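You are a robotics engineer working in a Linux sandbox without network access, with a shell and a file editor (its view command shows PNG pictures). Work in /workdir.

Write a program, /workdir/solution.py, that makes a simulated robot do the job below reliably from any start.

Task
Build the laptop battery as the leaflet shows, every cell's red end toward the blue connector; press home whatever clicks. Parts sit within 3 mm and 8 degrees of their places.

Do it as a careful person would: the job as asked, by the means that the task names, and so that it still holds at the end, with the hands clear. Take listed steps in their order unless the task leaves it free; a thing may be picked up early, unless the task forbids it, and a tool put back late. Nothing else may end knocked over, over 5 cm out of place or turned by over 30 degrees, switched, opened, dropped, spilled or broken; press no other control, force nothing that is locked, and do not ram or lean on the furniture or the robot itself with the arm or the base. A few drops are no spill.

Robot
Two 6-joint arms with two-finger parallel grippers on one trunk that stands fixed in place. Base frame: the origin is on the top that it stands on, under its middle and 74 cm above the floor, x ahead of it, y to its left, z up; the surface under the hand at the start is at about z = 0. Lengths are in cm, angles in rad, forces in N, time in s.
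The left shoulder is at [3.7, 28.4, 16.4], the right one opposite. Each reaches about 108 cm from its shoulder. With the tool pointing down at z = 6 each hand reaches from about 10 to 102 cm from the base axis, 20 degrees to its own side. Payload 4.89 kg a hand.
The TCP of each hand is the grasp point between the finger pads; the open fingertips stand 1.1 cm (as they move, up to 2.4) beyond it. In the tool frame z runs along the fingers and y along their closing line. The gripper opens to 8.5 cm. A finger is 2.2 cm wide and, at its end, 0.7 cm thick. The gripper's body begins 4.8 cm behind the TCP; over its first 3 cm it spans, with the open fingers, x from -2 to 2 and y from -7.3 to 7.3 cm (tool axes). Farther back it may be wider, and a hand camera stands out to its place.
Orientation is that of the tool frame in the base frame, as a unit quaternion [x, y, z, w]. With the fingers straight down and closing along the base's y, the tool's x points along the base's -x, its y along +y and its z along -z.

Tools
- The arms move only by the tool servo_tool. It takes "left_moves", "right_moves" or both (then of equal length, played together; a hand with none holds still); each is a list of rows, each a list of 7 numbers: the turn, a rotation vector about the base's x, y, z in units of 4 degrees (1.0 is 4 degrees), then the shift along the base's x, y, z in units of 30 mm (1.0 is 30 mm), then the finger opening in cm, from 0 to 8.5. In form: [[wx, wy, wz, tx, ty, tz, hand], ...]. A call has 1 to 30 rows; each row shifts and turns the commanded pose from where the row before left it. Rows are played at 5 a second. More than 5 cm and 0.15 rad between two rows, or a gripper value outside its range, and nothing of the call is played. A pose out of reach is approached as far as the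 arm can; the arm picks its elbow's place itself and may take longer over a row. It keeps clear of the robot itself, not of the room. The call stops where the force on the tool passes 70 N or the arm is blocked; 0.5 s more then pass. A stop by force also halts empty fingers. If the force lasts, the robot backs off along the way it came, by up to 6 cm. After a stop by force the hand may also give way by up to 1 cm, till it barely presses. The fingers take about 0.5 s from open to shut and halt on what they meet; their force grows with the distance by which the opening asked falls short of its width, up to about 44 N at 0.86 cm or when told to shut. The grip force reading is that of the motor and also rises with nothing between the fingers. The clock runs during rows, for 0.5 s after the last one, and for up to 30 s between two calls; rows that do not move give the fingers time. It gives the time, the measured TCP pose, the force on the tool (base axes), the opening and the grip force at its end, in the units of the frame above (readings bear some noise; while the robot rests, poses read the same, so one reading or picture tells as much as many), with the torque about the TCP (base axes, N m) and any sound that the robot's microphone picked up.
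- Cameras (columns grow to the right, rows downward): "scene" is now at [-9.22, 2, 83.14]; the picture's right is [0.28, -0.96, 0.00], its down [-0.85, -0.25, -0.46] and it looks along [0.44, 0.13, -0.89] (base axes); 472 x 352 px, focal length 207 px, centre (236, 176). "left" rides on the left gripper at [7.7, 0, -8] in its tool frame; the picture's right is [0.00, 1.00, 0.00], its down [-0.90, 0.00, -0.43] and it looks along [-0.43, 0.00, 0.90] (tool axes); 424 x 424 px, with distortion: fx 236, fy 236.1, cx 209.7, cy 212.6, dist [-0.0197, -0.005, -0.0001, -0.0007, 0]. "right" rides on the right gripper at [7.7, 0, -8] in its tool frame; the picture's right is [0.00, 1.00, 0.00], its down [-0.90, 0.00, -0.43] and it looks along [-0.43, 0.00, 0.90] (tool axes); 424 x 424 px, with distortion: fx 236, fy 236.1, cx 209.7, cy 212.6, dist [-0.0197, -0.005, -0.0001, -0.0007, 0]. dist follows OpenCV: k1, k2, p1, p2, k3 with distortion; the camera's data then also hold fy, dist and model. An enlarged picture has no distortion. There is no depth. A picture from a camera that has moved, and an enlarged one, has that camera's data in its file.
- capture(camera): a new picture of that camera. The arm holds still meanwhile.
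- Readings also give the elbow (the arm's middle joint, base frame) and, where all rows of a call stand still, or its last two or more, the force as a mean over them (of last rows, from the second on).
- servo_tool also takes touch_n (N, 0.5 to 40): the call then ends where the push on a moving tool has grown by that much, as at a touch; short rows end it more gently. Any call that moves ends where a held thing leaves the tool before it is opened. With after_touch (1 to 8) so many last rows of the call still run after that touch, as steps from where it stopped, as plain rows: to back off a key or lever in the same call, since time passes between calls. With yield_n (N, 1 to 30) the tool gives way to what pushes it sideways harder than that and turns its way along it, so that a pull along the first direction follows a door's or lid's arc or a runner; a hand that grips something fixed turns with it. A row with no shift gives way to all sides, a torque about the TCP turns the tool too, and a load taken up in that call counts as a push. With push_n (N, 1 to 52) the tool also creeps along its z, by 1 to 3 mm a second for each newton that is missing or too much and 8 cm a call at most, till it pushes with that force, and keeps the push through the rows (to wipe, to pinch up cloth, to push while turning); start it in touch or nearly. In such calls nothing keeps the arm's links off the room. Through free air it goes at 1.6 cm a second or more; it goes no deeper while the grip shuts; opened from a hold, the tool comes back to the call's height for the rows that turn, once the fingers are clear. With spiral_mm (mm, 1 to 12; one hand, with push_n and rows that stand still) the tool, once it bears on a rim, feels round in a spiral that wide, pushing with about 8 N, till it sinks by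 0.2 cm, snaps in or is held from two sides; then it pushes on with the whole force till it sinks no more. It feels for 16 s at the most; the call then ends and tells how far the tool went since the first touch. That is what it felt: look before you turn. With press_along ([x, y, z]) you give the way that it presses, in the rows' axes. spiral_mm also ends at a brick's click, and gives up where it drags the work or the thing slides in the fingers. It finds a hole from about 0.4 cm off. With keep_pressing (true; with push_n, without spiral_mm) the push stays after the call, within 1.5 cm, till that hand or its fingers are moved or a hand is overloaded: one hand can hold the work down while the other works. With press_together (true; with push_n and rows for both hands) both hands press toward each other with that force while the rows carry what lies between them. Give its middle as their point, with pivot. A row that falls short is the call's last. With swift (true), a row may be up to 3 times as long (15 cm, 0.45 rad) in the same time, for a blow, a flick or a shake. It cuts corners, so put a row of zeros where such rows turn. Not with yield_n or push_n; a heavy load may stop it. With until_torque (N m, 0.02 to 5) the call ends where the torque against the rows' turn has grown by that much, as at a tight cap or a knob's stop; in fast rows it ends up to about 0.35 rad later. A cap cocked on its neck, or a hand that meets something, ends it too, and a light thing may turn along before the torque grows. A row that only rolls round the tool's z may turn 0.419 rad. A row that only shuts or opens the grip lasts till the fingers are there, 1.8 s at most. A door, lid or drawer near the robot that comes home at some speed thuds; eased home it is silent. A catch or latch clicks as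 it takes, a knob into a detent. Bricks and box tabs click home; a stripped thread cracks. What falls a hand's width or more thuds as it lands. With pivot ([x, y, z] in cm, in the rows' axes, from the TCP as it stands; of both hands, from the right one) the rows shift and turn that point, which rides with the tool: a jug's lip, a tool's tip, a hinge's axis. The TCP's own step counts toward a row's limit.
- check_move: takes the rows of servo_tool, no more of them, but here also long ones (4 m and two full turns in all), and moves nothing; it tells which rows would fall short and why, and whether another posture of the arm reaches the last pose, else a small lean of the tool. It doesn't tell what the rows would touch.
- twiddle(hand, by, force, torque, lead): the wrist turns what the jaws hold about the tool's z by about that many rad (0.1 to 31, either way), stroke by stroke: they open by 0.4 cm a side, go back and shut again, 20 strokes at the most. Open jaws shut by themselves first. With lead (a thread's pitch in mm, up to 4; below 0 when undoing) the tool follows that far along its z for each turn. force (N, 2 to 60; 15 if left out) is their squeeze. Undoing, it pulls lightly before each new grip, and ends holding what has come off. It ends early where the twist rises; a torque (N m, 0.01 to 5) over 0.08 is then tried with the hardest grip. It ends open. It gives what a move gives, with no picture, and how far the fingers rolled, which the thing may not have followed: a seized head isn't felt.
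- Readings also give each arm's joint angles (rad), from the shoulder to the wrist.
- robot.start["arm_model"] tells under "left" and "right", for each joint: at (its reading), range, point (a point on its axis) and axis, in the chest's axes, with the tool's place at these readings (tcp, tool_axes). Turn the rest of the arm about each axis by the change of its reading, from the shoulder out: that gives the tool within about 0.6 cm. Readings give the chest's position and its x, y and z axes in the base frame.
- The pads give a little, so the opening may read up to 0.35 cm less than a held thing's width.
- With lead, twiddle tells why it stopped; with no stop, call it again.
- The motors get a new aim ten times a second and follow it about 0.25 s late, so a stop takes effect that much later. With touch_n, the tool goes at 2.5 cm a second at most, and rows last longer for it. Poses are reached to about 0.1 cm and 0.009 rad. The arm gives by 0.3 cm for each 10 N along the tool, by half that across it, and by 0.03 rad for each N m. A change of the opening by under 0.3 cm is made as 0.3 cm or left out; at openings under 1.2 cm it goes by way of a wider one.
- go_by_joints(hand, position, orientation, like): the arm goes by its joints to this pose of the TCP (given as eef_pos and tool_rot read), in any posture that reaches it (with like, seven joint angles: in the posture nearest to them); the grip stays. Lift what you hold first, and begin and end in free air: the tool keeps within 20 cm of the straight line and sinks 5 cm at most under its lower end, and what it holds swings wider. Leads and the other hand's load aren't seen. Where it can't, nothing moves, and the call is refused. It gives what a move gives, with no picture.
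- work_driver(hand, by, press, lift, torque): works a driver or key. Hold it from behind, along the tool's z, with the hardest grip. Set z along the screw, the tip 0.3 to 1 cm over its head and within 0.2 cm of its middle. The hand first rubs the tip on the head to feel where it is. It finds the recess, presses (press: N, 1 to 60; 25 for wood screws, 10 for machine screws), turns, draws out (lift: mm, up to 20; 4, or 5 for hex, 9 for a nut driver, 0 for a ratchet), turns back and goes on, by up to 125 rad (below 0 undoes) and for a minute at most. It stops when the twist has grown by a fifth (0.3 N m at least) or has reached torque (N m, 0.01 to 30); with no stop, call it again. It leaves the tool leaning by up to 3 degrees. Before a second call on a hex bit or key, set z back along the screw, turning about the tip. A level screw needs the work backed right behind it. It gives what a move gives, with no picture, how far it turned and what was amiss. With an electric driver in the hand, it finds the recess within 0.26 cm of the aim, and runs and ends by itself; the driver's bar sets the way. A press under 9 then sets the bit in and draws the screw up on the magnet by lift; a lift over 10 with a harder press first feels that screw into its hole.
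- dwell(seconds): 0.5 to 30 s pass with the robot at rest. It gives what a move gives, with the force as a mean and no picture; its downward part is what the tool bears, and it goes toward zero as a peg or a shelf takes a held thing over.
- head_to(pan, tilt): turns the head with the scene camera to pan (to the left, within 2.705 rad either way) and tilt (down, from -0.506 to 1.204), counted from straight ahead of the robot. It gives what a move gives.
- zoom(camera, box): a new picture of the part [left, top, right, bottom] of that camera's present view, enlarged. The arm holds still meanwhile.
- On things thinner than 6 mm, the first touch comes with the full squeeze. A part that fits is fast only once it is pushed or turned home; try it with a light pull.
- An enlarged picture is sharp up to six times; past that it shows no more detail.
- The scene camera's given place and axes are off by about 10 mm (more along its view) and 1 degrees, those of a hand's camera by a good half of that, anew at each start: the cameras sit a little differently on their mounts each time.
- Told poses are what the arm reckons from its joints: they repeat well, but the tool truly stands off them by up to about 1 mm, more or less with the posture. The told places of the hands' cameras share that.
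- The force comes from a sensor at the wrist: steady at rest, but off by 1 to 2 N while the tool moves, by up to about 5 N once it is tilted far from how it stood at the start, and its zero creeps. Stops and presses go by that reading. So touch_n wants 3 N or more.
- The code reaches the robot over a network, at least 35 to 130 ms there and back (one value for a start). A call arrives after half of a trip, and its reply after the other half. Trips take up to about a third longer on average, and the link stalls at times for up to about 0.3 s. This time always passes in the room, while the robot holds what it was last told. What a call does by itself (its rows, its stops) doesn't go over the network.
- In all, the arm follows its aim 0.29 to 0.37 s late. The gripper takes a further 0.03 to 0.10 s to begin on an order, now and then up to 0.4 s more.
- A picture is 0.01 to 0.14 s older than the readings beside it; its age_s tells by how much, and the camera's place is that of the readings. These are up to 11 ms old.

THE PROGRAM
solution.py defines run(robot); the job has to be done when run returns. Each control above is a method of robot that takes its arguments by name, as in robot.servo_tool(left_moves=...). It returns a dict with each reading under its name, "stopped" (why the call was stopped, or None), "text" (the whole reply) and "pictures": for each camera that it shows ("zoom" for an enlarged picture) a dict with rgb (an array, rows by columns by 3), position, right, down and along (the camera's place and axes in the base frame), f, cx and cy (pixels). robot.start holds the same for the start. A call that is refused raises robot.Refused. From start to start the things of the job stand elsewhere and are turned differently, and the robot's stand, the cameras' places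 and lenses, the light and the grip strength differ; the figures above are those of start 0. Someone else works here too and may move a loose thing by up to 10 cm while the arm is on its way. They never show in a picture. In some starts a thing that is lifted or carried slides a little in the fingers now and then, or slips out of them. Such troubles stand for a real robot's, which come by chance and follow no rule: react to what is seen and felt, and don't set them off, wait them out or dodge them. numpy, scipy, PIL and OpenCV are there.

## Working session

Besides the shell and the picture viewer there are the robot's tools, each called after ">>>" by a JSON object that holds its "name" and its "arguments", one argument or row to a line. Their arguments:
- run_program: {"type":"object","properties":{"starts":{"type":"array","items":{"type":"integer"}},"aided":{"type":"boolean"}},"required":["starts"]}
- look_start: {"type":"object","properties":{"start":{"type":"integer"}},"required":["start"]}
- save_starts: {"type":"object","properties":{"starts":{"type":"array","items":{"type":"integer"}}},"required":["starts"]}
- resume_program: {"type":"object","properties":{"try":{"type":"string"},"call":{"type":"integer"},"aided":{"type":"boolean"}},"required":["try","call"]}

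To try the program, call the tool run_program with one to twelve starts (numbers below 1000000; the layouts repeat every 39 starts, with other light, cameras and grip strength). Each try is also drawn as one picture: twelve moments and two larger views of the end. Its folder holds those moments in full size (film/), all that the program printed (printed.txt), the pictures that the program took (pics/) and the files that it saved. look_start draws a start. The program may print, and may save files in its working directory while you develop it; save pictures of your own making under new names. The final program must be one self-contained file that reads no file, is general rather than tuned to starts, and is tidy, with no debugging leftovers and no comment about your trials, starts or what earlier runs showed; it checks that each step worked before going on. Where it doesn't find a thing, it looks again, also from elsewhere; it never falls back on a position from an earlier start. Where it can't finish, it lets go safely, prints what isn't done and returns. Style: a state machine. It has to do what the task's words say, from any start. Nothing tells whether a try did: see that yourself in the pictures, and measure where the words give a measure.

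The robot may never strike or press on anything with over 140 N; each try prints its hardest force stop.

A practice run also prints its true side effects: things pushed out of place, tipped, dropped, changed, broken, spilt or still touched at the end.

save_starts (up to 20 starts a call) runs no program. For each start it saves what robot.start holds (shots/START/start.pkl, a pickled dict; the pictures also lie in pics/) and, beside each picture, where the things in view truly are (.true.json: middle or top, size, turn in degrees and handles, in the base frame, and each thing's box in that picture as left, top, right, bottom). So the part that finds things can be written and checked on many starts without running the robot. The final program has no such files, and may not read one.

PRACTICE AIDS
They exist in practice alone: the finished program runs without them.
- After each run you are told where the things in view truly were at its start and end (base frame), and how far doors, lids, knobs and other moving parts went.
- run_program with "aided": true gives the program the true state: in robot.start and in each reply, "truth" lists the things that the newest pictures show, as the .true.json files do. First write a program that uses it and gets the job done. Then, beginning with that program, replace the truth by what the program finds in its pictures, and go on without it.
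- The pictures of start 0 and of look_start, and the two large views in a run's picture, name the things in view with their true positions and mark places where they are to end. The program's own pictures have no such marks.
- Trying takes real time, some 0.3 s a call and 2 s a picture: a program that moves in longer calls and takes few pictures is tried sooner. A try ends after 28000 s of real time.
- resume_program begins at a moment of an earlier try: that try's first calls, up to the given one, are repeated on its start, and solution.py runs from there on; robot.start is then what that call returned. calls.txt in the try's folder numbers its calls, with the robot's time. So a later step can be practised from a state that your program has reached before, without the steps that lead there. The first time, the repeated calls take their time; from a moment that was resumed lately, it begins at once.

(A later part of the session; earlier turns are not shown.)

```bash
cd /workdir && cat src/g_task.py
```

```text
# ---------------------------------------------------------------- the job

HOVER = 3.5
LANE = 5.3


def viewpoint(target, distance, zenith, azimuth, off):
    """The hand whose camera sees target from that way, off degrees from the line of the fingers."""
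    rotation = turn(UP, azimuth + 180) @ turn(Y, off - zenith) @ DOWN
    sight = rotation @ vec(-np.sin(np.radians(off)), 0, np.cos(np.radians(off)))
    return Pose(target - distance * sight - rotation @ CAMERA.p, rotation)


def backed_off(tool, distance):
    """The hand drawn back from a grip: upward, within the plane of the pads."""
    return tool.shifted(distance * square_to(UP, tool.R[:, 1]))


def shut_tips(point, across):
    """The hand that stands with its shut fingertips on a point, their breadth along across."""
    return Pose(point + UP * fingertip(0), axes(across, -UP))


class Crew:
    """Both arms at the bench: how they get about, look at things and handle them."""

    def __init__(self, robot):
        self.arms = self.left, self.right = Arm(robot, "left"), Arm(robot, "right")
        self.bases = [Solid(Pose(arm.base * (1, 1, 0), turn(Y, 90)), (44, 16, 16), cylinder=True) for arm in self.arms]
        self.bench = None
        self.arm = self.part = self.place = None    # the arm at work, its part, and the place that is being filled

    def other(self, arm):
        return self.right if arm is self.left else self.left

    def things(self, arm, without=None):
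        """What the arm has to keep clear of, the floor aside."""
        other = self.other(arm)
        hand = [] if other.station else hand_solids(other.pose, other.width)
        return self.bench.things(self.part if arm.grip else without) + hand

    def solids(self, arm):
        return self.bench.floor() + self.things(arm)

    # getting about

    def go(self, arm, goal, opening=OPEN):
        stops = arm.route(goal, self.solids(arm), opening)
        if stops is None:
            raise Trouble("no free way for the %s arm" % arm.name)
        arm.move(*stops, opening=opening)

    def post(self, arm, middle):
        """Where a hand waits, with a view of its half of the bench."""
        return Pose((36, middle + (27 if arm is self.left else -35), 42), turn(Y, 8) @ DOWN)

    def to_post(self, arm):
        if arm.station != "post":
            self.go(arm, self.post(arm, self.bench.board.p[1]))
            arm.station = "post"

    def make_way(self, arm, target):
        """Puts the other arm where it leaves room for this one to work at target: at its post, or else overhead."""
        other = self.other(arm)
        wanted = "overhead" if other.side * (target[1] - self.bench.board.p[1]) > 14 else "post"
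        if arm.station == "overhead":
            self.to_post(other)
            self.to_post(arm)
        if other.station == wanted or other.station and arm.grip:
            return
        if other.station == "overhead":
            self.to_post(arm)
        self.to_post(other)
        if wanted == "overhead":
            self.to_post(arm)
            self.go(other, other.posed(vec(25, 14 * other.side, 62), -UP, 0))
            other.station = "overhead"

    def low_route(self, arm, goal, by_lane=False, then=()):
        """A way for the held part that keeps low, and off the shell if asked, so that little comes of it if it slips."""
        shell = self.bench.shell
        here, there = (shell.local(tool(arm.grip.held.p)) for tool in (arm.aim, goal))
        bends = []
        if by_lane and not self.bench.over_shell(arm.part_pose.p):
            lane = LANE if here[1] > 3 else -LANE
            bends = [(np.clip(here[0], -15.5, 15.5), lane), (there[0], lane)]
        ways = []
        for gap in (3.4, 4.2):
            height = max(there[2], gap + arm.grip.kind.extent((goal @ arm.grip.held).R[2]))
            over = [goal.shifted(shell.R @ (vec(u, v, height) - there)) for u, v in (*bends, there[:2])]
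            ways.append([arm.aim.raised(max(0, height - here[2])), *over, goal])
        return arm.route(goal, self.solids(arm), then=then, ways=ways)

    # looking

    def look(self, arm, target, distance=19, zenith=6, azimuth=180, leeway=180, apart=()):
        """Brings the camera to where it sees target from about that way, and from another than the views of apart do."""
        options = [(abs(swing) / 45 + (far - 1) * 5 + abs(off - zenith) / 10 + abs(steeper) / 8,
                    viewpoint(target, distance * far, zenith + steeper, azimuth + swing, off))
                   for far, swing, steeper, off in product((1, 1.4, 2), range(-150, 181, 30), (0, 14, -12), (6, 22, 38))
                   if abs(swing) <= leeway and zenith + steeper >= 0]
        solids, asked = self.solids(arm), 0
        for _, goal in sorted(options, key=lambda option: option[0]):
            eye = goal(CAMERA.p)
            alike = any(angle_between(eye - target, view.camera.p - target) < 22 for view in apart)
            if asked > 24 or alike or goal.p[0] < 12 or self.bench.hidden(eye, target):
                continue
            if arm.clearance(goal, OPEN, solids + self.bases, arm.load) > 1.2:
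                asked += 1
                stops = arm.route(goal, solids)
                if stops:
                    arm.move(*stops, opening=OPEN)
                    return True
        return False

    def sight_shell(self, arm):
        """Measures from above its ends where the shell lies now; it can slide a little between its brackets."""
        bench = self.bench
        if bench.sighted:
            return
        self.make_way(arm, bench.shell.p)
        for distance in (19, 26):
            ends = sorted(bench.shell([(-10, 0, 1), (10, 0, 1)]), key=lambda end: np.linalg.norm(end - arm.aim.p))
            shell = measure_shell([self.view_of_rim(arm, end, distance) for end in ends], bench.shell)
            if shell is not None:
                bench.shell = shell
                break
        else:
            print("The shell's rim doesn't show; the next place is left to be felt for.")
        bench.sighted = True

    def view_of_rim(self, arm, end, distance):
        bench = self.bench
        if not self.look(arm, end, distance, 3, bearing(-bench.board.R[:, 1]), 60):
            raise Trouble("no view of the shell")
        view = arm.snap(end, 12)
        loose = [part.kind.solid(arm.part_pose if arm.grip and part is self.part else part.pose) for part in bench.parts]
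        view.hide(bench.fitted() + loose, 0.12)
        return view

    def look_closely(self):
        """Views of the part from above and from its sides; none if the arm can't get there."""
        arm, part, kind = self.arm, self.part, self.part.kind
        twist, views = (0, 15, -15, 8, -8)[(part.failures + self.bench.misses) % 5], []
        for zenith, azimuth, leeway in [(6, 180, 180)] + [(35, side + twist, kind.leeway) for side in kind.sides(part.pose)]:
            if not self.look(arm, part.pose.p, max(19, 0.85 * kind.field), zenith, azimuth, leeway, views):
                return []
            views.append(arm.snap(part.pose.p, kind.field + (2 if part.proven else 4)))
        return views

    def find_mark(self, pose, views):
        """The pose of the fuse or the connector with its z out of the marked face, for which it looks at the ends."""
        arm, kind = self.arm, self.part.kind
        for sign in sorted((1, -1), key=lambda s: s * pose.R[0, 2]):
            if kind.orient(pose, views) is None and self.look(arm, pose.p, 19, 38, bearing(sign * pose.R[:, 2]), 30):
                views.append(arm.snap(pose.p, kind.field))
        return kind.named(pose, views)

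    def find_top(self, pose):
        """The pose of a slab that lies flat with its z toward the top edge, for which it looks at both ends face on."""
        arm, kind, uprightness = self.arm, self.part.kind, 0
        for end in kind.ends(pose):
            tilt = angle_between(end.R[:, 2], UP)
            if self.look(arm, end.p, 15, tilt, *((bearing(end.R[:, 2]), 30) if tilt > 12 else (180, 180))):
                uprightness += kind.uprightness(end, arm.snap(end.p, 4))
        return pose if uprightness >= 0 else pose @ spin(X, 180)

    def right_way_up(self, pose, views):
        """The part's pose with its z toward what is to be its top."""
        if isinstance(self.part.kind, Block):
            return self.find_mark(pose, views)
        if isinstance(self.part.kind, Slab) and abs(pose.R[2, 2]) < 0.6:
            return self.find_top(pose)
        return pose

    # taking hold and letting go

    def seat_for(self, grip):
        """Of the seat's poses that look alike, the one that suits the grip best, and what speaks against it; or None."""
        arm, bench, options = self.arm, self.bench, []
        for seat in bench.seats(self.place):
            tool = grip.tool_at(seat)
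            if arm.clearance(tool.raised(0.3), grip.width + 1, bench.floor() + bench.leaflet_solids()) > 0.2:
                room = arm.clearance(tool, grip.width, bench.fitted((PLATE,)))
                options.append((seat, abs(arm.roll(tool)) / 240 + 4 * max(0, 0.45 - room)))
        return min(options, key=lambda option: option[1], default=None)

    def make_room(self, grip, floor, things):
        """Sets how wide the fingers open for a grip, and gives the room that they then have; 0 if they have none."""
        arm = self.arm
        for slack in grip.kind.slacks:
            grip.opening = min(OPEN, grip.width + slack)
            grip.grounded = grip.flush and arm.clearance(grip.tool, grip.opening, floor + things) < 0.08
            tool = grip.tool.raised(0.3 * grip.grounded)
            if min(arm.clearance(tool, opening, floor) for opening in (grip.width, grip.opening)) < 0.05:
                continue
            room = min(arm.clearance(backed_off(tool, rise), grip.opening, things) for rise in (0, 1, HOVER))
            if room > 0.08:
                return min(room, 0.5) - (grip.kind.slacks[0] - slack) / 8
        return 0

    def any_room(self, grips):
        floor, things = self.bench.floor(), self.things(self.arm, self.part) + self.bases
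        return any(grip.from_above and self.make_room(grip, floor, things) for grip in grips)

    def pushes(self):
        """Pushes that bring the part to where a grip has room, the shortest first: the hand's first pose, and its way."""
        arm, bench, pose, kind = self.arm, self.bench, self.part.pose, self.part.kind
        walls = self.things(arm, self.part) + self.bases + ([] if bench.over_board(pose.p) else bench.floor()[1:])
        body, heading = pose(kind.points), bearing(pose.R[:, np.argmax(kind.size)])
        foot = vec(*pose.p[:2], body[:, 2].min() + 0.15)
        least = np.clip(min(wall.distance(body).min() for wall in walls), -0.1, 0.2) - 0.1
        for length, askew, side in product((2, 4, 5, 7, 11), (0, 6, -6, 12, -12, 22, -22), (0, 90, 180, 270)):
            axis, way = (turn(UP, heading + side + degrees) @ X for degrees in (0, askew))
            path, goal = np.linspace(0, length, 2 * length + 1)[:, None] * way, pose.shifted(length * way)
            swept = np.vstack(body + path[:, None])
            if bench.ground(goal.p + 2 * way) != bench.ground(pose.p) or any(wall.distance(swept).min() < least for wall in walls):
                continue
            behind = foot - axis * (kind.extent(axis @ pose.R) + 1.6)
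            hands = (tips for aside in (0, 0.5, -0.5, 1, -1) for tips in sorted(
                (shut_tips(behind + aside * np.cross(UP, axis), turn(UP, degrees) @ axis) for degrees in (0, 90, 180, 270)),
                key=lambda tips: abs(arm.roll(tips))))
            tips = next((tips for tips in hands if all(arm.clearance(tips.shifted(shift), 0, walls) > 0.05 for shift in path[::2])), None)
            if tips and self.any_room(kind.grips(goal, self.place)):
                yield tips, (length + 0.5) * way

    def plan_grip(self, grips, without, passed_over=0):
        """The best of the grips that has room and is in reach, with the way to it; or None."""
        arm = self.arm
        floor, things = self.bench.floor(), self.things(arm, without) + self.bases
        options = []
        for cost, grip in sorted(((g.cost + abs(arm.roll(g.tool)) / 120, g) for g in grips), key=lambda option: option[0]):
            if len(options) > 16 or not grip.from_above:
                continue
            if grip.purpose == "fit" and without is self.part:
                choice = self.seat_for(grip)
                if choice is None:
                    continue
                cost += choice[1]
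            room = self.make_room(grip, floor, things)
            if room:
                options.append((cost - 3 * room, grip))
        options.sort(key=lambda option: option[0])
        first = min(passed_over, len(options) // 2)
        for _, grip in options[first:] + options[:first]:
            hover = backed_off(grip.tool, HOVER)
            grip.stops = arm.route(hover, self.solids(arm), grip.opening, then=[grip.tool, grip.tool.raised(HOVER)])
            if grip.stops:
                return grip
        return None

    def aim_again(self, grip):
        """Corrects the grip by a look from just above the part, which somebody may also have moved meanwhile."""
        arm, part, kind = self.arm, self.part, self.part.kind
        pose, support = fit(kind, part.pose, [arm.snap(part.pose.p, kind.field)], vec(0.15, 0.15, 0.01, 0.1, 0.1, 3), reach=0.35)
        if support < 0.3 or pose.cm_from(part.pose) > 0.3:
            if part.doubted is None or part.doubted.cm_from(part.pose) > 0.2:
                part.doubted = part.pose
                raise Trouble("the %s seems to have moved" % kind.name)
            return
        if kind.size[0] > 10:
            pose = pose.shifted(-part.pose.local(pose.p)[0] * pose.R[:, 0])
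        grip.part_pose, part.pose = pose @ part.pose.inverse() @ grip.part_pose, pose

    def take(self, grip):
        """Comes down from over the part, shuts the fingers on it, and notes where it sits in them."""
        arm, kind = self.arm, grip.kind
        arm.move(backed_off(grip.tool, 2.2), step=1.0)
        if grip.grounded:
            touched = arm.feel(grip.tool.raised(-0.25), 4, fast_for=1.5)
        else:
            touched = arm.feel(grip.tool, 5, step=0.25, fast_for=1.0)
        if touched and arm.pose.p[2] - grip.tool.p[2] > (0.4 if grip.grounded else 0.2):
            raise Trouble("the fingers met something on the way to the %s" % kind.name)
        middle = arm.pose.local(grip.part_pose.p) * (1, 0, 1)
        if touched and grip.grounded:
            middle[2] = fingertip(grip.width) - kind.boundary(grip.part_pose.R[2])
            arm.play([arm.aim.raised(-0.06)])
        arm.set_fingers(grip.width - 0.6 if grip.purpose == "pass" else 0)
        if not arm.has(grip):
            raise Trouble("the fingers missed the %s" % kind.name)
        grip.held = Pose(middle, grip.held.R)

    def check_hold(self):
        """Sees whether the part has slid down in the fingers."""
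< truncated lines 288-549 >
...continue
            if not (kind is COVER and bench.over_shell(part.pose.p, 4)):
                self.sight_shell(self.arm)
            self.make_way(self.arm, part.pose.p)
            views = self.look_closely()
            if not views:
                continue
            pose, support = kind.recognise(part, views, bench)
            if support < (0.36 if bench.over_shell(pose.p) else 0.45):
                print("The %s is not where it was expected." % kind.name)
                bench.strike_off(part)
                self.lost = part.pose.p
                self.place.tries -= bench.wanted(kind) <= 0
                return "choose"
            bench.update(part, self.right_way_up(pose, views))
            bench.note_neighbours(part, views)
            place, seat = bench.place_of(part)
            if part.inverted:
                part.pose = (seat or part.pose) @ spin(X, 180)
            elif place and not part.pressed and kind is self.place.kind:
                place.snaps_before = self.place.snaps_before
                self.place, part.pose = place, seat
                return "press"
            fitting = kind is self.place.kind and bench.sighted
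            self.grip = self.plan_grip(kind.grips(part.pose, self.place) if fitting else kind.moving_grips(part.pose), part, part.failures)
            if self.grip:
                return "clear_way" if part.failures % 6 == 4 else "pick"
        return "clear_way"

    def clear_way(self):
        """No grip has room, or none works: takes another part first, or moves a neighbour away, or pushes this one into the open."""
        part = self.part
        part.failures += 1
        if part.failures == 1 or part.kind is not self.place.kind:
            return "choose"
        neighbours = [other for other in self.bench.neighbours(part) if other.kind not in (PLATE, CIRCUIT)]
        if neighbours and part.failures % 2 == 0:
            self.part = min(neighbours, key=lambda other: (other.failures, other.pose.cm_from(part.pose)))
            return "examine"
        return "nudge" if part.proven else "choose"

    def nudge(self):
        """Pushes the part along with the shut fingertips, to where there is room to take it."""
        bench, part = self.bench, self.part
        self.arm = arm = self.left if part.pose.p[1] - bench.board.p[1] > 14 else self.right
        self.make_way(arm, part.pose.p)
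        for tips, way in islice(self.pushes(), 6):
            stops = arm.route(tips.raised(3), self.solids(arm), 0, then=[tips, tips.shifted(way)])
            if stops:
                arm.move(*stops, opening=0)
                bench.sighted = bench.sighted and not bench.over_shell(part.pose.p, 5)
                if arm.feel(tips.raised(-0.2), 4, fast_for=2.0) and arm.pose.p[2] > tips.p[2] + 0.2:
                    raise Trouble("the fingers met something beside the %s" % part.kind.name)
                arm.feel(arm.aim.shifted(way), 10, step=0.3)
                part.pose = part.pose.shifted(unit(way) * max(0, (arm.pose.p - tips.p) @ unit(way) - 0.5))
                part.proven = part.pressed = False
                arm.move(arm.aim.shifted(-0.4 * unit(way)), arm.aim.shifted(-0.4 * unit(way)).raised(HOVER), step=1.0)
                break
        return "choose"

    def pick(self):
        """Takes the part, from where it lies or from the other hand."""
        arm, part, grip = self.arm, self.part, self.grip
        giver = self.other(arm)
        arm.move(*grip.stops, opening=grip.opening)
        self.aim_again(grip)
        part.failures += 1
        self.take(grip)
        part.failures -= 1
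        part.pressed, arm.grip = False, grip
        if giver.grip:
            opening, giver.grip = giver.grip.opening, None
            giver.set_fingers(opening)
            giver.move(giver.aim.shifted(-2 * giver.aim.R[:, 2]), step=0.5)
            giver.move(giver.aim.shifted(-6 * giver.aim.R[:, 2]), step=1.5)
            self.to_post(giver)
        else:
            self.bench.sighted = self.bench.sighted and not self.bench.over_shell(part.pose.p, 1)
            if arm.feel(arm.aim.raised(1.2), 18, step=0.3):
                self.let_go(arm, grip.opening)
                raise Trouble("the %s is caught" % part.kind.name)
            arm.move(arm.aim.raised(1.8), step=1.0)
        return {"fit": "insert", "pass": "hand_over"}.get(grip.purpose, "set_aside")

    def hand_over(self):
        """Holds a slab that lay flat out to the other hand, which is to take it by its top."""
        giver, taker, bench, part, kind = self.arm, self.other(self.arm), self.bench, self.part, self.part.kind
        toward = giver.side * bench.board.R[:, 0]
        approach = turn(np.cross(toward, UP), 52) @ -UP
        solids, options = self.solids(giver) + self.bases, []
        for (u, v), sign in product(Bench.CLEARINGS, (1, -1)):
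            tool = Pose((0, 0, 0), axes(sign * bench.board.R[:, 1], approach))
            tool = tool.shifted(bench.board((u, v, 4.6)) - tool(giver.grip.held.p))
            takes = [grip.tool for grip in kind.fitting_grips(tool @ giver.grip.held, self.place) if grip.from_above]
            if giver.clearance(tool, giver.width, solids, giver.load) > 1 and any(taker.clearance(t, 6, solids) > 1.5 for t in takes):
                options.append((tool.cm_from(giver.aim) / 15 + abs(giver.roll(tool)) / 90 + abs(u - 14) / 10, tool))
        options.sort(key=lambda option: option[0])
        stops = next(filter(None, (self.low_route(giver, tool) for _, tool in options[2 * part.failures:] or options)), None)
        part.failures += 1
        if stops is None:
            raise Trouble("no room to hand the %s over" % kind.name)
        giver.move(*stops, step=2.5)
        part.pose = giver.part_pose
        self.to_post(taker)
        self.arm, views = taker, []
        for swing in (-25, 25) if kind is PLATE else ():
            if self.look(taker, part.pose.p, 19, 60, bearing(toward) + swing, 30, views):
                views.append(taker.snap(part.pose.p, kind.field))
        pose, support = fit(kind, part.pose, views, vec(0.3, 0.2, 0.3, 6, 5, 2), giver.pose.R, 0.5)
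        part.pose = pose if support > 0.3 else part.pose
        self.grip = self.plan_grip(kind.fitting_grips(part.pose, self.place), part)
        if self.grip is None:
            raise Trouble("the other hand cannot take the %s" % kind.name)
        part.failures -= 1
        return "pick"

    def set_aside(self):
        """Puts the part down on a clear stretch of the board, rolled over if the grip is for that."""
        arm, part, grip = self.arm, self.part, self.arm.grip
        wanted = part.kind is self.place.kind
        spots = self.clear_spots(grip)
        spots = spots[min(3 * part.failures, len(spots) // 2):][:30]
        part.failures += 1
        for tool in chain(filter(self.workable, spots) if wanted and grip.purpose == "move" else (), spots):
            stops = self.low_route(arm, tool.raised(3), then=[tool])
            if stops and self.is_free(tool, stops):
                self.put_down(arm, 3.4)
                part.failures, part.inverted = 0, part.inverted and grip.purpose != "roll"
                return "examine" if wanted and grip.purpose == "roll" else "choose"
        self.put_down(arm, arm.part_pose.p[2] - self.bench.ground(arm.part_pose.p))
        raise Trouble("no room to put the %s aside" % part.kind.name)

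    # putting it in

    def insert(self):
        """Carries the part to its place and lowers it in by feel."""
        arm, bench, part, kind = self.arm, self.bench, self.part, self.part.kind
        for _ in range(2):
            self.sight_shell(arm)
            seat = (self.seat_for(arm.grip) or [None])[0]
            stops = seat and self.low_route(arm, arm.grip.tool_at(seat).raised(kind.entry + 1.2), kind.size[0] < 10)
            if not stops:
                raise Trouble("no way to the place of the %s" % kind.name)
            arm.move(*stops, step=2.5)
            self.check_hold()
            bench.sighted = False
            if self.feel_in(seat):
                part.pose = seat
                self.let_go(arm, arm.grip.width + kind.release)
                return "press"
            arm.move(arm.aim.raised(2), step=1.0)
            if kind is COVER:
                break
        part.failures += 1
        raise Trouble("the %s does not go in" % kind.name)

    def press(self):
        """Feels with shut fingers how high the part stands, and presses it home where it is made to snap or sits tight."""
        arm, part, kind = self.arm, self.part, self.part.kind
        self.heights = []
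        for x in kind.press_points:
            tips = self.tips_on(x)
            self.go(arm, tips.raised(2.5), 0)
            self.bench.sighted = False
            height = self.height_under(tips)
            force = 52 if kind.snaps and not self.snapped else 20 if height > 0.12 else 0
            if force and -0.4 < height < kind.caught + 0.25:
                arm.push(force, tips.p[2] - 0.4)
                arm.move(tips.raised(height + 0.7), step=0.5)
                height = self.height_under(tips)
            self.heights.append(height)
            arm.move(tips.raised(2.5), step=1.0)
        part.pressed = True
        return "check"

    def check(self):
        """Judges whether the part is home: by its snap, by how high it stands, and by sight where it has play."""
        arm, bench, place, part, kind = self.arm, self.bench, self.place, self.part, self.part.kind
        home = all(abs(height) < 0.28 for height in self.heights)
        if kind.snaps:
            home = self.snapped
            part.inverted = kind is CLAMP and not home and abs(self.heights[0]) < 0.12
        elif home and kind.play is not None:
            twin = bench.shell.inverse() @ part.pose
            self.sight_shell(arm)
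            seat = bench.shell @ twin
            if not self.look(arm, seat.p, 19, 3, bearing(-bench.board.R[:, 1]), 60):
                raise Trouble("no view of the %s" % kind.name)
            part.pose, support = fit(kind, seat, [arm.snap(seat.p, kind.field)], vec(0.3, 0.2, 0.01, 0.5, 0.5, 3), seat.R, 0.5)
            off = np.abs(seat.local(part.pose.p)[:2])
            home = np.all(off < kind.play) and part.pose.degrees_from(seat) < 6 and support > (0.4 if kind is CIRCUIT else 0.6)
            if home and kind is CIRCUIT and off[1] > 0.15 and place.corrections < 3:
                return "prop_up"
        if home:
            place.filled = True
            bench.parts.remove(part)
        else:
            print("The %s is not home." % kind.name)
            part.proven = False
        return "choose"

    def prop_up(self):
        """Sets the shut fingertips on the top edge of the protection board, which leans in its channel, and draws it upright."""
        arm, bench, part = self.arm, self.bench, self.part
        self.place.corrections += 1
        back = -1.3 * bench.seats(self.place)[0].local(part.pose.p)[1] * bench.shell.R[:, 1]
        tips = self.tips_on(0)
        self.go(arm, tips.raised(2.5), 0)
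        bench.sighted = False
        self.height_under(tips)
        pressing = arm.aim.raised(-0.1)
        arm.play([pressing] + arm.sweep(pressing, pressing.shifted(back), step=0.08) + [pressing.shifted(back)] * 2)
        arm.move(arm.aim.raised(0.5), step=0.15)
        arm.move(arm.aim.raised(2), step=1.0)
        part.pose = min(bench.seats(self.place), key=part.pose.degrees_from)
        return "check"

    def inspect(self):
        """Looks along a contact plate in the shell to see whether it has come to lean, or has left its slot."""
        self.arm = arm = self.right
        bench, plate = self.bench, self.place.upright[0]
        self.sight_shell(arm)
        self.make_way(arm, bench.shell.p)
        seat = bench.seats(plate)[0]
        if plate.corrections < 5 and self.look(arm, seat((0, -1.3, 0.5)), 17, 45, bearing(-bench.shell.R[:, 1]), 0):
            pose, support = STANDING_PLATE.measure(seat, [arm.snap(seat((0, -1.0, 0.6)), 5.5)])
            if support < 0.5:
                plate.filled, plate.corrections = False, plate.corrections + 3
                bench.parts.append(Part(PLATE, seat))
                return "choose"
            if angle_between(pose.R[:, 2], UP) > 4.5:
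                self.grip = self.plan_grip(PLATE.fitting_grips(pose, plate), plate)
                if self.grip:
                    plate.corrections += 1
                    return "straighten"
        self.place.upright.pop(0)
        return "choose"

    def straighten(self):
        """Takes the leaning plate by its ends and sets it upright in its slot."""
        arm, bench, grip = self.arm, self.bench, self.grip
        seat = bench.seats(self.place.upright[0])[0]
        arm.move(*grip.stops, opening=grip.opening)
        bench.sighted = False
        self.take(grip)
        held = arm.pose @ grip.held
        goal = grip.tool_at(Pose(held.p + seat.R[:, 0] * -seat.local(held.p)[0], seat.R)).raised(0.04)
        arm.play(arm.sweep(arm.aim, goal, step=0.1, swing=2) + [goal] * 2, touch_n=12)
        self.let_go(arm, grip.width + PLATE.release)
        return "choose"

    # trouble and the end

    def recover(self):
        """Backs the hands off and sees what they still hold, so that the job can be taken up again from what is seen."""
        held = any(arm.grip for arm in self.arms)
        for arm in sorted(self.arms, key=lambda arm: arm.grip is not None):
            if not arm.is_at(arm.aim, 0.2, 1):
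                arm.play(arm.sweep(arm.aim, arm.pose, step=1.0))
            if arm.grip:
                arm.set_fingers(0)
                if not arm.has(arm.grip):
                    self.note_fall(arm.part_pose)
                    arm.grip = None
            if arm.station is None and arm.pose.p[2] < TRAVEL_HEIGHT + 3:
                if arm.grip is None:
                    arm.set_fingers(max(arm.opening, arm.width + 0.6))
                outward = square_to(arm.aim.p - arm.base, UP) * max(0, 2.5 - arm.elbow_room(arm.aim))
                arm.feel(backed_off(arm.aim, 2.5).shifted(outward), 20, step=0.4)
        if self.bench is None:
            return "survey"
        holder = next((arm for arm in self.arms if arm.grip), None)
        if holder:
            self.to_post(self.other(holder))
            self.arm = holder
            return "set_aside"
        return "examine" if held else "choose" if self.place else "calibrate"

    def leave(self):
        """Puts down what is still held and takes both hands clear of the work."""
        if self.bench is not None:
            for arm in sorted(self.arms, key=lambda arm: (arm.grip is None, arm.station == "overhead")):
                if arm.grip:
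                    self.put_down(arm, arm.part_pose.p[2] - self.bench.ground(arm.part_pose.p))
                self.to_post(arm)
        return "end"


def run(robot):
    Assembly(robot).run()
```

>>> {"name": "run_program", "arguments": {
  "starts": [40,49,54,57,39,42,43,46,48,51,56,41],
  "aided": true
}}

```text
start 40: the program ran to its end; ended at 1184 s after 962 calls; force stops 0; side effects: none; picture: runs/029_start40/film.png
truly, at the start (base frame, cm): green battery cell middle [17.5, 32.4, 1.9], turned -153.0 degrees; green battery cell middle [21.5, 22.8, 1.9], turned 30.0 degrees; green battery cell middle [29.0, 38.3, 1.9], turned -173.0 degrees; green battery cell middle [28.2, 23.7, 1.9], turned -90.0 degrees; green battery cell middle [38.2, 31.1, 1.9], turned 115.0 degrees; green battery cell middle [33.6, 23.7, 1.9], turned -90.0 degrees; protection board middle [21.8, 5.5, 2.0], turned -90.0 degrees; cell clamp middle [31.5, -12.5, 2.0], turned -82.0 degrees; cell clamp middle [31.5, -17.7, 2.0], turned -100.0 degrees; cell clamp middle [31.5, -22.9, 2.0], turned -86.0 degrees; connector block middle [41.1, -14.4, 1.6], turned 118.0 degrees; thermal fuse middle [40.3, -25.5, 1.4], turned -69.0 degrees; upper battery shell middle [39.5, 5.5, 1.8], turned -90.0 degrees; battery leaflet middle [56.8, -2.1, 13.3], turned -91.0 degrees; lower battery shell middle [29.8, 5.5, 2.2], turned -90.0 degrees; grey job board middle [30.3, 5.5, 1.0], turned -90.0 degrees
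truly, at the end (base frame, cm): green battery cell middle [28.5, -0.3, 2.1], turned -90.0 degrees; green battery cell middle [28.5, 13.4, 2.1], turned -90.0 degrees; green battery cell middle [30.7, 6.4, 2.1], turned -90.0 degrees; connector block middle [30.5, -5.2, 2.5], turned -90.0 degrees; upper battery shell middle [29.9, 5.6, 2.8], turned -90.0 degrees
real 1562 s | 16 seen, off: [] | 2 notes: The thermal fuse is not where it was expected. | The battery is built.

start 49: the program ran to its end; ended at 1423 s after 1128 calls; force stops 0; side effects: none; picture: runs/029_start49/film.png
truly, at the start (base frame, cm): green battery cell middle [27.6, 47.6, 0.9], turned -163.0 degrees; green battery cell middle [22.8, 28.7, 1.9], turned 90.0 degrees; green battery cell middle [42.6, 42.6, 1.9], turned -122.0 degrees; green battery cell middle [28.2, 28.7, 1.9], turned -90.0 degrees; green battery cell middle [19.0, 35.9, 1.9], turned -99.0 degrees; green battery cell middle [37.1, 28.3, 1.9], turned 57.0 degrees; protection board middle [21.8, 10.5, 2.0], turned -90.0 degrees; cell clamp middle [31.5, -7.5, 2.0], turned -82.0 degrees; cell clamp middle [31.5, -12.7, 2.0], turned -100.0 degrees; cell clamp middle [31.5, -17.9, 2.0], turned -86.0 degrees; connector block middle [36.0, -8.3, 1.6], turned 85.0 degrees; thermal fuse middle [45.3, -17.5, 0.4], turned -139.0 degrees; upper battery shell middle [39.5, 10.5, 1.8], turned -90.0 degrees; battery leaflet middle [57.7, 1.2, 13.3], turned -90.0 degrees; lower battery shell middle [29.8, 10.5, 2.2], turned -90.0 degrees; grey job board middle [30.3, 10.5, 1.0], turned -90.0 degrees
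truly, at the end (base frame, cm): green battery cell middle [28.5, 4.6, 2.1], turned -90.0 degrees; green battery cell middle [28.5, 11.5, 2.1], turned -90.0 degrees; green battery cell middle [30.7, 11.4, 2.1], turned -90.0 degrees; connector block middle [30.5, -0.3, 2.5], turned 90.0 degrees; thermal fuse middle [45.3, -17.5, 0.4], turned -139.0 degrees; upper battery shell middle [29.9, 10.6, 2.8], turned -90.0 degrees
real 1688 s | 15 seen, off: ['12:board[-0.  -0.2  0.1] y0 t10'] | 3 notes: The thermal fuse at (10.9, -1.6) cm from the shell's middle could not  | SKIPPED thermal fuse at (10.9, -1.6) cm from the shell's middle | The battery is built.

start 54: the program ran to its end; ended at 1124 s after 927 calls; force stops 0; side effects: none; picture: runs/029_start54/film.png
truly, at the start (base frame, cm): green battery cell middle [48.4, 45.2, 1.9], turned -80.0 degrees; green battery cell middle [33.5, 33.3, 1.9], turned -147.0 degrees; green battery cell middle [41.1, 46.4, 2.1], turned -162.0 degrees; green battery cell middle [46.4, 31.1, 1.9], turned 4.0 degrees; cell clamp middle [36.5, -2.5, 2.0], turned -82.0 degrees; cell clamp middle [36.5, -7.7, 2.0], turned -100.0 degrees; cell clamp middle [36.5, -12.9, 2.0], turned -86.0 degrees; connector block middle [41.5, -6.4, 1.6], turned 38.0 degrees; thermal fuse middle [53.4, -11.0, 0.4], turned -35.0 degrees; upper battery shell middle [44.5, 15.5, 1.8], turned -90.0 degrees; battery leaflet middle [61.3, 15.5, 13.3], turned -90.0 degrees; lower battery shell middle [34.8, 15.5, 2.2], turned -90.0 degrees; grey job board middle [35.3, 15.5, 1.0], turned -90.0 degrees
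truly, at the end (base frame, cm): green battery cell middle [33.6, 23.4, 2.1], turned -90.0 degrees; green battery cell middle [35.8, 23.2, 2.1], turned -89.0 degrees; green battery cell middle [35.8, 9.6, 2.1], turned -90.0 degrees; green battery cell middle [33.5, 9.5, 2.1], turned -89.0 degrees; connector block middle [35.5, 4.6, 2.5], turned -90.0 degrees; upper battery shell middle [34.9, 15.5, 2.8], turned -90.0 degrees
real 1472 s | 16 seen, off: [] | 2 notes: The upper shell is not where it was expected. | The battery is built.

start 57: the program ran to its end; ended at 1475 s after 1199 calls; force stops 0; side effects: none; picture: runs/029_start57/film.png
truly, at the start (base frame, cm): contact plate middle [28.3, -7.0, 1.9], turned -90.0 degrees; contact plate middle [28.3, -10.8, 1.9], turned -90.0 degrees; contact plate middle [28.3, -14.6, 1.9], turned -90.0 degrees; contact plate middle [28.3, -18.4, 1.9], turned -90.0 degrees; protection board middle [26.8, 10.5, 2.0], turned -90.0 degrees; connector block middle [43.2, -7.4, 1.6], turned 107.0 degrees; thermal fuse middle [47.3, -24.6, 0.4], turned 56.0 degrees; upper battery shell middle [44.5, 10.5, 1.8], turned -90.0 degrees; battery leaflet middle [62.8, 7.6, 13.3], turned -88.0 degrees
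truly, at the end (base frame, cm): connector block middle [35.5, -0.3, 2.5], turned -90.0 degrees; upper battery shell middle [34.9, 10.6, 2.8], turned -90.0 degrees
real 1873 s | 16 seen, off: ['10: fuse[ 0. -0.  0.] y0 t180'] | 7 notes: The thermal fuse at (10.9, -1.6) cm from the shell's middle could not  | SKIPPED thermal fuse at (10.9, -1.6) cm from the shell's middle | The cell clamp is not where it was expected. | The battery is built.

start 39: the program ran to its end; ended at 1281 s after 1049 calls; force stops 0; side effects: none; picture: runs/029_start39/film.png
truly, at the start (base frame, cm): green battery cell middle [42.9, 32.9, 1.9], turned 113.0 degrees; connector block middle [42.4, -8.7, 1.6], turned 77.0 degrees; thermal fuse middle [42.3, -28.1, 1.4], turned -35.0 degrees; upper battery shell middle [39.5, 5.5, 1.8], turned -90.0 degrees; battery leaflet middle [56.2, 3.6, 13.3], turned -91.0 degrees; lower battery shell middle [29.8, 5.5, 2.2], turned -90.0 degrees; grey job board middle [30.3, 5.5, 1.0], turned -90.0 degrees
truly, at the end (base frame, cm): green battery cell middle [28.6, 6.5, 2.1], turned -90.0 degrees; connector block middle [30.5, -5.3, 2.5], turned 90.0 degrees; upper battery shell middle [29.9, 5.5, 2.8], turned -90.0 degrees
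real 1709 s | 16 seen, off: ['14:clamp[ 0. -0. -0.] y0 t180'] | 7 notes: The cell clamp is not home. | pick: the cell clamp seems to have moved | The cell clamp is not where it was expected. | The battery is built.

start 42: the program ran to its end; ended at 2318 s after 1830 calls; force stops 1, the hardest at 70 N; side effects: pack clamp2 is still touched; picture: runs/029_start42/film.png
truly, at the start (base frame, cm): contact plate middle [28.3, -10.8, 1.9], turned -90.0 degrees; contact plate middle [28.3, -14.6, 1.9], turned -90.0 degrees; contact plate middle [28.3, -18.4, 1.9], turned -90.0 degrees; green battery cell middle [45.7, 35.4, 1.9], turned 155.0 degrees; green battery cell middle [44.1, 40.9, 1.9], turned -14.0 degrees; green battery cell middle [33.2, 28.7, 1.9], turned -90.0 degrees; green battery cell middle [38.2, 53.3, 0.9], turned 164.0 degrees; green battery cell middle [43.0, 27.4, 1.9], turned 19.0 degrees; connector block middle [46.5, -7.6, 1.6], turned 40.0 degrees; thermal fuse middle [46.7, -23.4, 1.4], turned 153.0 degrees; upper battery shell middle [44.5, 10.5, 1.8], turned -90.0 degrees; battery leaflet middle [61.3, 6.7, 13.3], turned -90.0 degrees; lower battery shell middle [34.8, 10.5, 2.2], turned -90.0 degrees; grey job board middle [35.3, 10.5, 1.0], turned -90.0 degrees
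truly, at the end (base frame, cm): contact plate middle [30.9, -14.7, 1.9], turned -89.0 degrees; green battery cell middle [37.6, 4.5, 2.1], turned -88.0 degrees; green battery cell middle [35.0, 18.3, 2.1], turned -89.0 degrees; green battery cell middle [35.4, 4.5, 2.1], turned -89.0 degrees; green battery cell middle [37.1, 18.3, 2.1], turned -88.0 degrees; protection board middle [43.9, 34.6, 1.2], turned -90.0 degrees; cell clamp middle [38.3, -6.5, 1.7], turned -80.0 degrees; cell clamp middle [38.7, -17.4, 2.0], turned -85.0 degrees; upper battery shell middle [46.1, 10.8, 1.8], turned -89.0 degrees; lower battery shell middle [36.5, 10.6, 2.2], turned -88.0 degrees; grey job board middle [37.1, 10.5, 1.0], turned -88.0 degrees; orange cloth middle [33.8, -48.1, 1.7], its own corners [[31.4, -44.2, 0.1], [26.1, -51.9, 0.3], [36.8, -56.6, 0.1], [44.6, -39.0, 0.1]], 29% lying open; battery leaflet middle [61.3, 6.7, 13.3], turned -90.0 degrees; bottle cap middle [37.8, -27.2, -33.6], turned -90.0 degrees; grey job board middle [44.8, -33.8, -34.7], turned -90.0 degrees
real 3001 s | 12 seen, off: [] | 46 notes:   File "solution.py", line 2548, in run |   File "solution.py", line 1972, in run |   File "solution.py", line 2517, in g | KeyboardInterrupt

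start 43: the program ran to its end; ended at 1158 s after 931 calls; force stops 0; side effects: none; picture: runs/029_start43/film.png
truly, at the start (base frame, cm): green battery cell middle [47.5, 42.0, 1.9], turned -177.0 degrees; green battery cell middle [22.3, -1.9, 1.9], turned -78.0 degrees; green battery cell middle [21.0, 31.7, 1.7], turned -15.0 degrees; green battery cell middle [46.2, 31.8, 1.9], turned 160.0 degrees; green battery cell middle [32.1, 51.4, 0.9], turned 28.0 degrees; green battery cell middle [42.2, 27.0, 1.9], turned -14.0 degrees; protection board middle [26.8, 10.5, 2.0], turned -90.0 degrees; cell clamp middle [36.5, -7.5, 2.0], turned -82.0 degrees; cell clamp middle [36.5, -12.7, 2.0], turned -100.0 degrees; cell clamp middle [36.5, -17.9, 2.0], turned -86.0 degrees; connector block middle [50.5, -4.6, 1.1], turned -10.0 degrees; thermal fuse middle [55.5, -13.9, 0.4], turned -20.0 degrees; upper battery shell middle [44.5, 10.5, 1.8], turned -90.0 degrees; battery leaflet middle [61.3, 10.5, 13.3], turned -90.0 degrees; lower battery shell middle [34.8, 10.5, 2.2], turned -90.0 degrees; grey job board middle [35.3, 10.5, 1.0], turned -90.0 degrees
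truly, at the end (base frame, cm): green battery cell middle [33.5, 11.5, 2.1], turned -90.0 degrees; green battery cell middle [35.8, 4.6, 2.1], turned -90.0 degrees; green battery cell middle [35.8, 11.5, 2.1], turned -90.0 degrees; connector block middle [35.5, -0.3, 2.5], turned -90.0 degrees; upper battery shell middle [34.9, 10.6, 2.8], turned -90.0 degrees
real 1504 s | 16 seen, off: [] | 2 notes: The cell clamp is not where it was expected. | The battery is built.

start 46: the program ran to its end; ended at 1048 s after 867 calls; force stops 0; side effects: none; picture: runs/029_start46/film.png
truly, at the start (base frame, cm): green battery cell middle [47.8, 29.7, 1.9], turned 81.0 degrees; green battery cell middle [22.4, 26.3, 1.9], turned -139.0 degrees; green battery cell middle [25.5, 36.2, 1.9], turned 92.0 degrees; green battery cell middle [33.2, 23.7, 1.9], turned -90.0 degrees; green battery cell middle [42.2, 38.6, 1.9], turned -25.0 degrees; green battery cell middle [38.6, 23.7, 1.9], turned -90.0 degrees; protection board middle [26.8, 5.5, 2.0], turned -90.0 degrees; upper battery shell middle [44.5, 5.5, 1.8], turned -90.0 degrees; battery leaflet middle [61.5, 3.7, 13.3], turned -93.0 degrees
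truly, at the end (base frame, cm): green battery cell middle [33.6, 13.4, 2.1], turned -90.0 degrees; green battery cell middle [33.6, -0.4, 2.1], turned -90.0 degrees; green battery cell middle [35.7, 6.5, 2.1], turned -90.0 degrees; connector block middle [35.5, -5.3, 2.5], turned -90.0 degrees; upper battery shell middle [34.9, 5.6, 2.8], turned -90.0 degrees
real 1398 s | 16 seen, off: [] | 2 notes: The cell clamp is not where it was expected. | The battery is built.

start 48: the program ran to its end; ended at 1357 s after 1121 calls; force stops 0; side effects: none; picture: runs/029_start48/film.png
truly, at the start (base frame, cm): green battery cell middle [18.1, 38.1, 1.9], turned 44.0 degrees; green battery cell middle [18.6, 29.2, 1.9], turned -2.0 degrees; green battery cell middle [28.2, 33.5, 1.9], turned 90.0 degrees; green battery cell middle [28.2, 23.7, 1.9], turned -90.0 degrees; green battery cell middle [36.0, 45.5, 0.9], turned -1.0 degrees; green battery cell middle [38.5, 22.2, 1.9], turned -38.0 degrees; protection board middle [21.8, 5.5, 2.0], turned -90.0 degrees; cell clamp middle [31.5, -12.5, 2.0], turned -82.0 degrees; cell clamp middle [31.5, -22.9, 2.0], turned -86.0 degrees; connector block middle [42.3, -11.4, 1.6], turned 82.0 degrees; thermal fuse middle [51.2, -22.5, 0.4], turned -150.0 degrees; upper battery shell middle [39.5, 5.5, 1.8], turned -90.0 degrees; battery leaflet middle [57.4, 2.9, 13.3], turned -93.0 degrees; lower battery shell middle [29.8, 5.5, 2.2], turned -90.0 degrees; grey job board middle [30.3, 5.5, 1.0], turned -90.0 degrees
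truly, at the end (base frame, cm): green battery cell middle [28.6, -0.4, 2.1], turned -90.0 degrees; green battery cell middle [30.8, 6.5, 2.1], turned -90.0 degrees; connector block middle [30.5, -5.3, 2.5], turned -90.0 degrees; upper battery shell middle [29.9, 5.6, 2.8], turned -90.0 degrees
real 1727 s | 15 seen, off: [] | 4 notes: The cell clamp is not where it was expected. | The cell clamp is not where it was expected. | The upper shell is not where it was expected. | The battery is built.

start 51: the program ran to its end; ended at 1118 s after 947 calls; force stops 0; side effects: none; picture: runs/029_start51/film.png
truly, at the start (base frame, cm): green battery cell middle [38.5, 31.5, 2.0], turned 109.0 degrees; green battery cell middle [47.4, 42.3, 1.9], turned -33.0 degrees; green battery cell middle [44.2, 28.5, 1.9], turned 96.0 degrees; protection board middle [26.8, 10.5, 2.0], turned -90.0 degrees; connector block middle [48.2, -7.0, 1.6], turned -33.0 degrees; upper battery shell middle [46.0, 10.7, 1.8], turned 93.0 degrees; battery leaflet middle [62.0, 12.4, 13.3], turned -87.0 degrees; lower battery shell middle [34.8, 10.5, 2.2], turned -90.0 degrees; grey job board middle [35.3, 10.5, 1.0], turned -90.0 degrees; orange cloth middle [33.8, -48.1, 1.7], its own corners [[31.4, -44.2, 0.1], [26.1, -51.9, 0.3], [36.8, -56.6, 0.1], [44.6, -39.0, 0.1]], 29% lying open
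truly, at the end (base frame, cm): green battery cell middle [35.7, 4.7, 2.1], turned -90.0 degrees; green battery cell middle [33.5, 11.5, 2.1], turned -90.0 degrees; green battery cell middle [35.8, 18.3, 2.1], turned -90.0 degrees; connector block middle [35.5, -0.3, 2.5], turned -89.0 degrees; upper battery shell middle [34.9, 10.5, 2.8], turned -90.0 degrees
real 1478 s | 16 seen, off: [] | 1 notes: The battery is built.

start 56: the program ran to its end; ended at 1487 s after 1133 calls; force stops 0; side effects: none; picture: runs/029_start56/film.png
truly, at the start (base frame, cm): green battery cell middle [18.9, 31.7, 1.9], turned -90.0 degrees; green battery cell middle [42.9, 32.1, 1.9], turned -1.0 degrees; green battery cell middle [24.6, 35.6, 1.9], turned 71.0 degrees; green battery cell middle [30.0, 26.3, 2.2], turned -168.0 degrees; green battery cell middle [34.4, 40.2, 1.7], turned -114.0 degrees; green battery cell middle [40.7, 26.4, 1.9], turned 132.0 degrees; protection board middle [21.8, 5.5, 2.0], turned -90.0 degrees; cell clamp middle [31.5, -12.5, 2.0], turned -82.0 degrees; cell clamp middle [31.5, -17.7, 2.0], turned -100.0 degrees; cell clamp middle [31.5, -22.9, 2.0], turned -86.0 degrees; connector block middle [44.8, 7.1, 1.1], turned 1.0 degrees; thermal fuse middle [49.7, -23.5, 0.4], turned 98.0 degrees; upper battery shell middle [39.5, 5.5, 1.8], turned -90.0 degrees; battery leaflet middle [57.3, 2.0, 13.3], turned -90.0 degrees; lower battery shell middle [29.8, 5.5, 2.2], turned -90.0 degrees; grey job board middle [30.3, 5.5, 1.0], turned -90.0 degrees
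truly, at the end (base frame, cm): green battery cell middle [28.5, 13.3, 2.1], turned -90.0 degrees; green battery cell middle [30.8, 13.3, 2.1], turned -90.0 degrees; green battery cell middle [28.6, -0.4, 2.1], turned -90.0 degrees; green battery cell middle [30.8, 6.4, 2.1], turned -90.0 degrees; connector block middle [30.5, -5.3, 2.5], turned -90.0 degrees; upper battery shell middle [29.9, 5.5, 2.8], turned -90.0 degrees
real 1851 s | 16 seen, off: [] | 5 notes: The connector is not where it was expected. | insert: the part slipped out of the fingers | The cell clamp is not where it was expected. | The battery is built.

start 41: the program ran to its end; ended at 1324 s after 1068 calls; force stops 0; side effects: none; picture: runs/029_start41/film.png
truly, at the start (base frame, cm): green battery cell middle [26.7, 33.7, 1.9], turned -6.0 degrees; green battery cell middle [17.8, 23.9, 1.9], turned 83.0 degrees; green battery cell middle [40.7, 31.7, 1.9], turned -36.0 degrees; green battery cell middle [28.2, 23.7, 1.9], turned -90.0 degrees; green battery cell middle [16.9, 36.4, 1.9], turned -166.0 degrees; green battery cell middle [47.0, 7.2, 0.9], turned 92.0 degrees; protection board middle [21.8, 5.5, 2.0], turned -90.0 degrees; cell clamp middle [31.5, -17.7, 2.0], turned -100.0 degrees; connector block middle [41.7, -13.7, 1.6], turned 141.0 degrees; thermal fuse middle [45.0, -27.5, 0.7], turned 96.0 degrees; upper battery shell middle [38.2, 1.3, 1.8], turned -90.0 degrees; battery leaflet middle [57.6, 2.5, 13.3], turned -88.0 degrees; lower battery shell middle [29.8, 5.5, 2.2], turned -90.0 degrees; grey job board middle [30.3, 5.5, 1.0], turned -90.0 degrees
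truly, at the end (base frame, cm): green battery cell middle [28.6, 13.2, 2.1], turned -90.0 degrees; green battery cell middle [30.7, 6.5, 2.1], turned -90.0 degrees; connector block middle [30.5, -5.4, 2.5], turned 90.0 degrees; upper battery shell middle [29.9, 5.5, 2.8], turned -90.0 degrees
real 1693 s | 16 seen, off: [] | 1 notes: The battery is built.
```

```bash
cd /workdir && for s in 49 57 39 48; do echo "=== $s"; cat runs/029_start$s/printed.txt | cut -c1-260 | tail -12; grep FINAL runs/029_start$s/trace.txt | cut -c1-160; done
```

```text
=== 49
real 1688 s | 15 seen, off: ['12:board[-0.  -0.2  0.1] y0 t10'] | 3 notes: The thermal fuse at (10.9, -1.6) cm from the shell's middle could not  | SKIPPED thermal fuse at (10.9, -1.6) cm from the shell's middle | The battery is built.
   FINAL 0 contact plate [-0.03 -0.05  0.  ] -1.0 0
   FINAL 1 contact plate [ 0.01 -0.15  0.  ] 0.0 0
   FINAL 2 contact plate [ 0.05 -0.05  0.  ] 0.0 0
   FINAL 3 contact plate [-0.   -0.05  0.  ] 0.0 0
   FINAL 4 cell [-0.05 -0.05  0.  ] 0.0 0
   FINAL 5 cell [ 0.08 -0.05  0.  ] 0.0 0
   FINAL 6 cell [-0.08 -0.05  0.  ] 1.0 23
   FINAL 7 cell [ 0.04 -0.15  0.  ] 0.0 0
   FINAL 8 cell [-0.02 -0.05  0.  ] 0.0 0
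   FINAL 9 cell [ 0.03 -0.05  0.  ] 0.0 135
   FINAL 11 connector [ 0.02 -0.04  0.  ] 0.0 0
   FINAL 12 protection board [-0.01 -0.16  0.05] 0.0 10
   FINAL 13 cell clamp [ 0.07 -0.05 -0.03] 0.0 0
   FINAL 14 cell clamp [ 0.01 -0.05 -0.03] 0.0 0
   FINAL 15 cell clamp [ 0.05 -0.05 -0.03] 0.0 0
=== 57
real 1873 s | 16 seen, off: ['10: fuse[ 0. -0.  0.] y0 t180'] | 7 notes: The thermal fuse at (10.9, -1.6) cm from the shell's middle could not  | SKIPPED thermal fuse at (10.9, -1.6) cm from the shell's middle | The cell clamp is not where it was expected. | T
   FINAL 0 contact plate [ 0.08 -0.15  0.  ] 1.0 2
   FINAL 1 contact plate [-0.08 -0.05  0.  ] 0.0 1
   FINAL 2 contact plate [0.05 0.05 0.  ] 0.0 0
   FINAL 3 contact plate [-0.    0.05  0.  ] 0.0 0
   FINAL 4 cell [-0.05 -0.05  0.  ] 0.0 0
   FINAL 5 cell [ 0.08 -0.05  0.  ] 0.0 0
   FINAL 6 cell [ 0.03 -0.05  0.  ] 0.0 0
   FINAL 7 cell [ 0.04 -0.15  0.  ] 0.0 67
   FINAL 8 cell [ 0.08 -0.05  0.  ] 0.0 0
   FINAL 9 cell [ 0.03 -0.05  0.  ] 0.0 0
   FINAL 10 thermal fuse [ 0.02 -0.01  0.  ] 0.0 180
   FINAL 11 connector [ 0.02 -0.04  0.  ] 0.0 0
   FINAL 12 protection board [-0.01 -0.06 -0.05] 0.0 0
   FINAL 13 cell clamp [-0.02 -0.05 -0.03] 0.0 0
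   FINAL 14 cell clamp [ 0.01 -0.05 -0.03] 0.0 0
   FINAL 15 cell clamp [ 0.05 -0.05 -0.03] 0.0 0
=== 39
real 1709 s | 16 seen, off: ['14:clamp[ 0. -0. -0.] y0 t180'] | 7 notes: The cell clamp is not home. | pick: the cell clamp seems to have moved | The cell clamp is not where it was expected. | The battery is built.
   FINAL 0 contact plate [-0.12 -0.05  0.  ] 0.0 0
   FINAL 1 contact plate [ 0.01 -0.05  0.  ] 0.0 0
   FINAL 2 contact plate [-0.05 -0.05  0.  ] 0.0 0
   FINAL 3 contact plate [-0.01 -0.05  0.  ] 0.0 0
   FINAL 4 cell [ 0.04 -0.05  0.  ] 0.0 3
   FINAL 5 cell [-0.02  0.05  0.  ] 0.0 0
   FINAL 6 cell [0.03 0.05 0.  ] 0.0 0
   FINAL 7 cell [-0.16  0.05  0.  ] 0.0 22
   FINAL 8 cell [-0.02  0.05  0.  ] 0.0 0
   FINAL 9 cell [ 0.03 -0.05  0.  ] 0.0 135
   FINAL 10 thermal fuse [ 0.02 -0.01  0.  ] 0.0 0
   FINAL 11 connector [ 0.02 -0.04  0.  ] 0.0 0
   FINAL 12 protection board [-0.01 -0.06  0.05] 0.0 0
   FINAL 13 cell clamp [-0.03  0.05 -0.03] 0.0 0
   FINAL 14 cell clamp [ 0.01 -0.05 -0.03] 0.0 180
   FINAL 15 cell clamp [ 0.05  0.05 -0.03] 0.0 0
=== 48
real 1727 s | 15 seen, off: [] | 4 notes: The cell clamp is not where it was expected. | The cell clamp is not where it was expected. | The upper shell is not where it was expected. | The battery is built.
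   FINAL 0 contact plate [-0.03 -0.05  0.  ] 0.0 0
   FINAL 1 contact plate [0.01 0.05 0.  ] 1.0 0
   FINAL 2 contact plate [0.05 0.05 0.  ] 1.0 0
   FINAL 3 contact plate [-0.01  0.05  0.  ] 0.0 0
   FINAL 4 cell [-0.06  0.05  0.  ] 0.0 0
   FINAL 5 cell [-0.02  0.05  0.  ] 0.0 0
   FINAL 6 cell [0.03 0.05 0.  ] 0.0 23
   FINAL 7 cell [ 0.04 -0.05  0.  ] 0.0 0
   FINAL 8 cell [-0.02  0.05  0.  ] 0.0 0
   FINAL 9 cell [0.03 0.05 0.  ] 0.0 0
   FINAL 10 thermal fuse [ 0.02 -0.01  0.  ] 0.0 0
   FINAL 11 connector [ 0.02 -0.04  0.  ] 0.0 0
   FINAL 12 protection board [-0.01 -0.06  0.05] 0.0 0
   FINAL 13 cell clamp [-0.03 -0.05 -0.03] 0.0 0
   FINAL 15 cell clamp [ 0.05 -0.05 -0.03] 0.0 0
```

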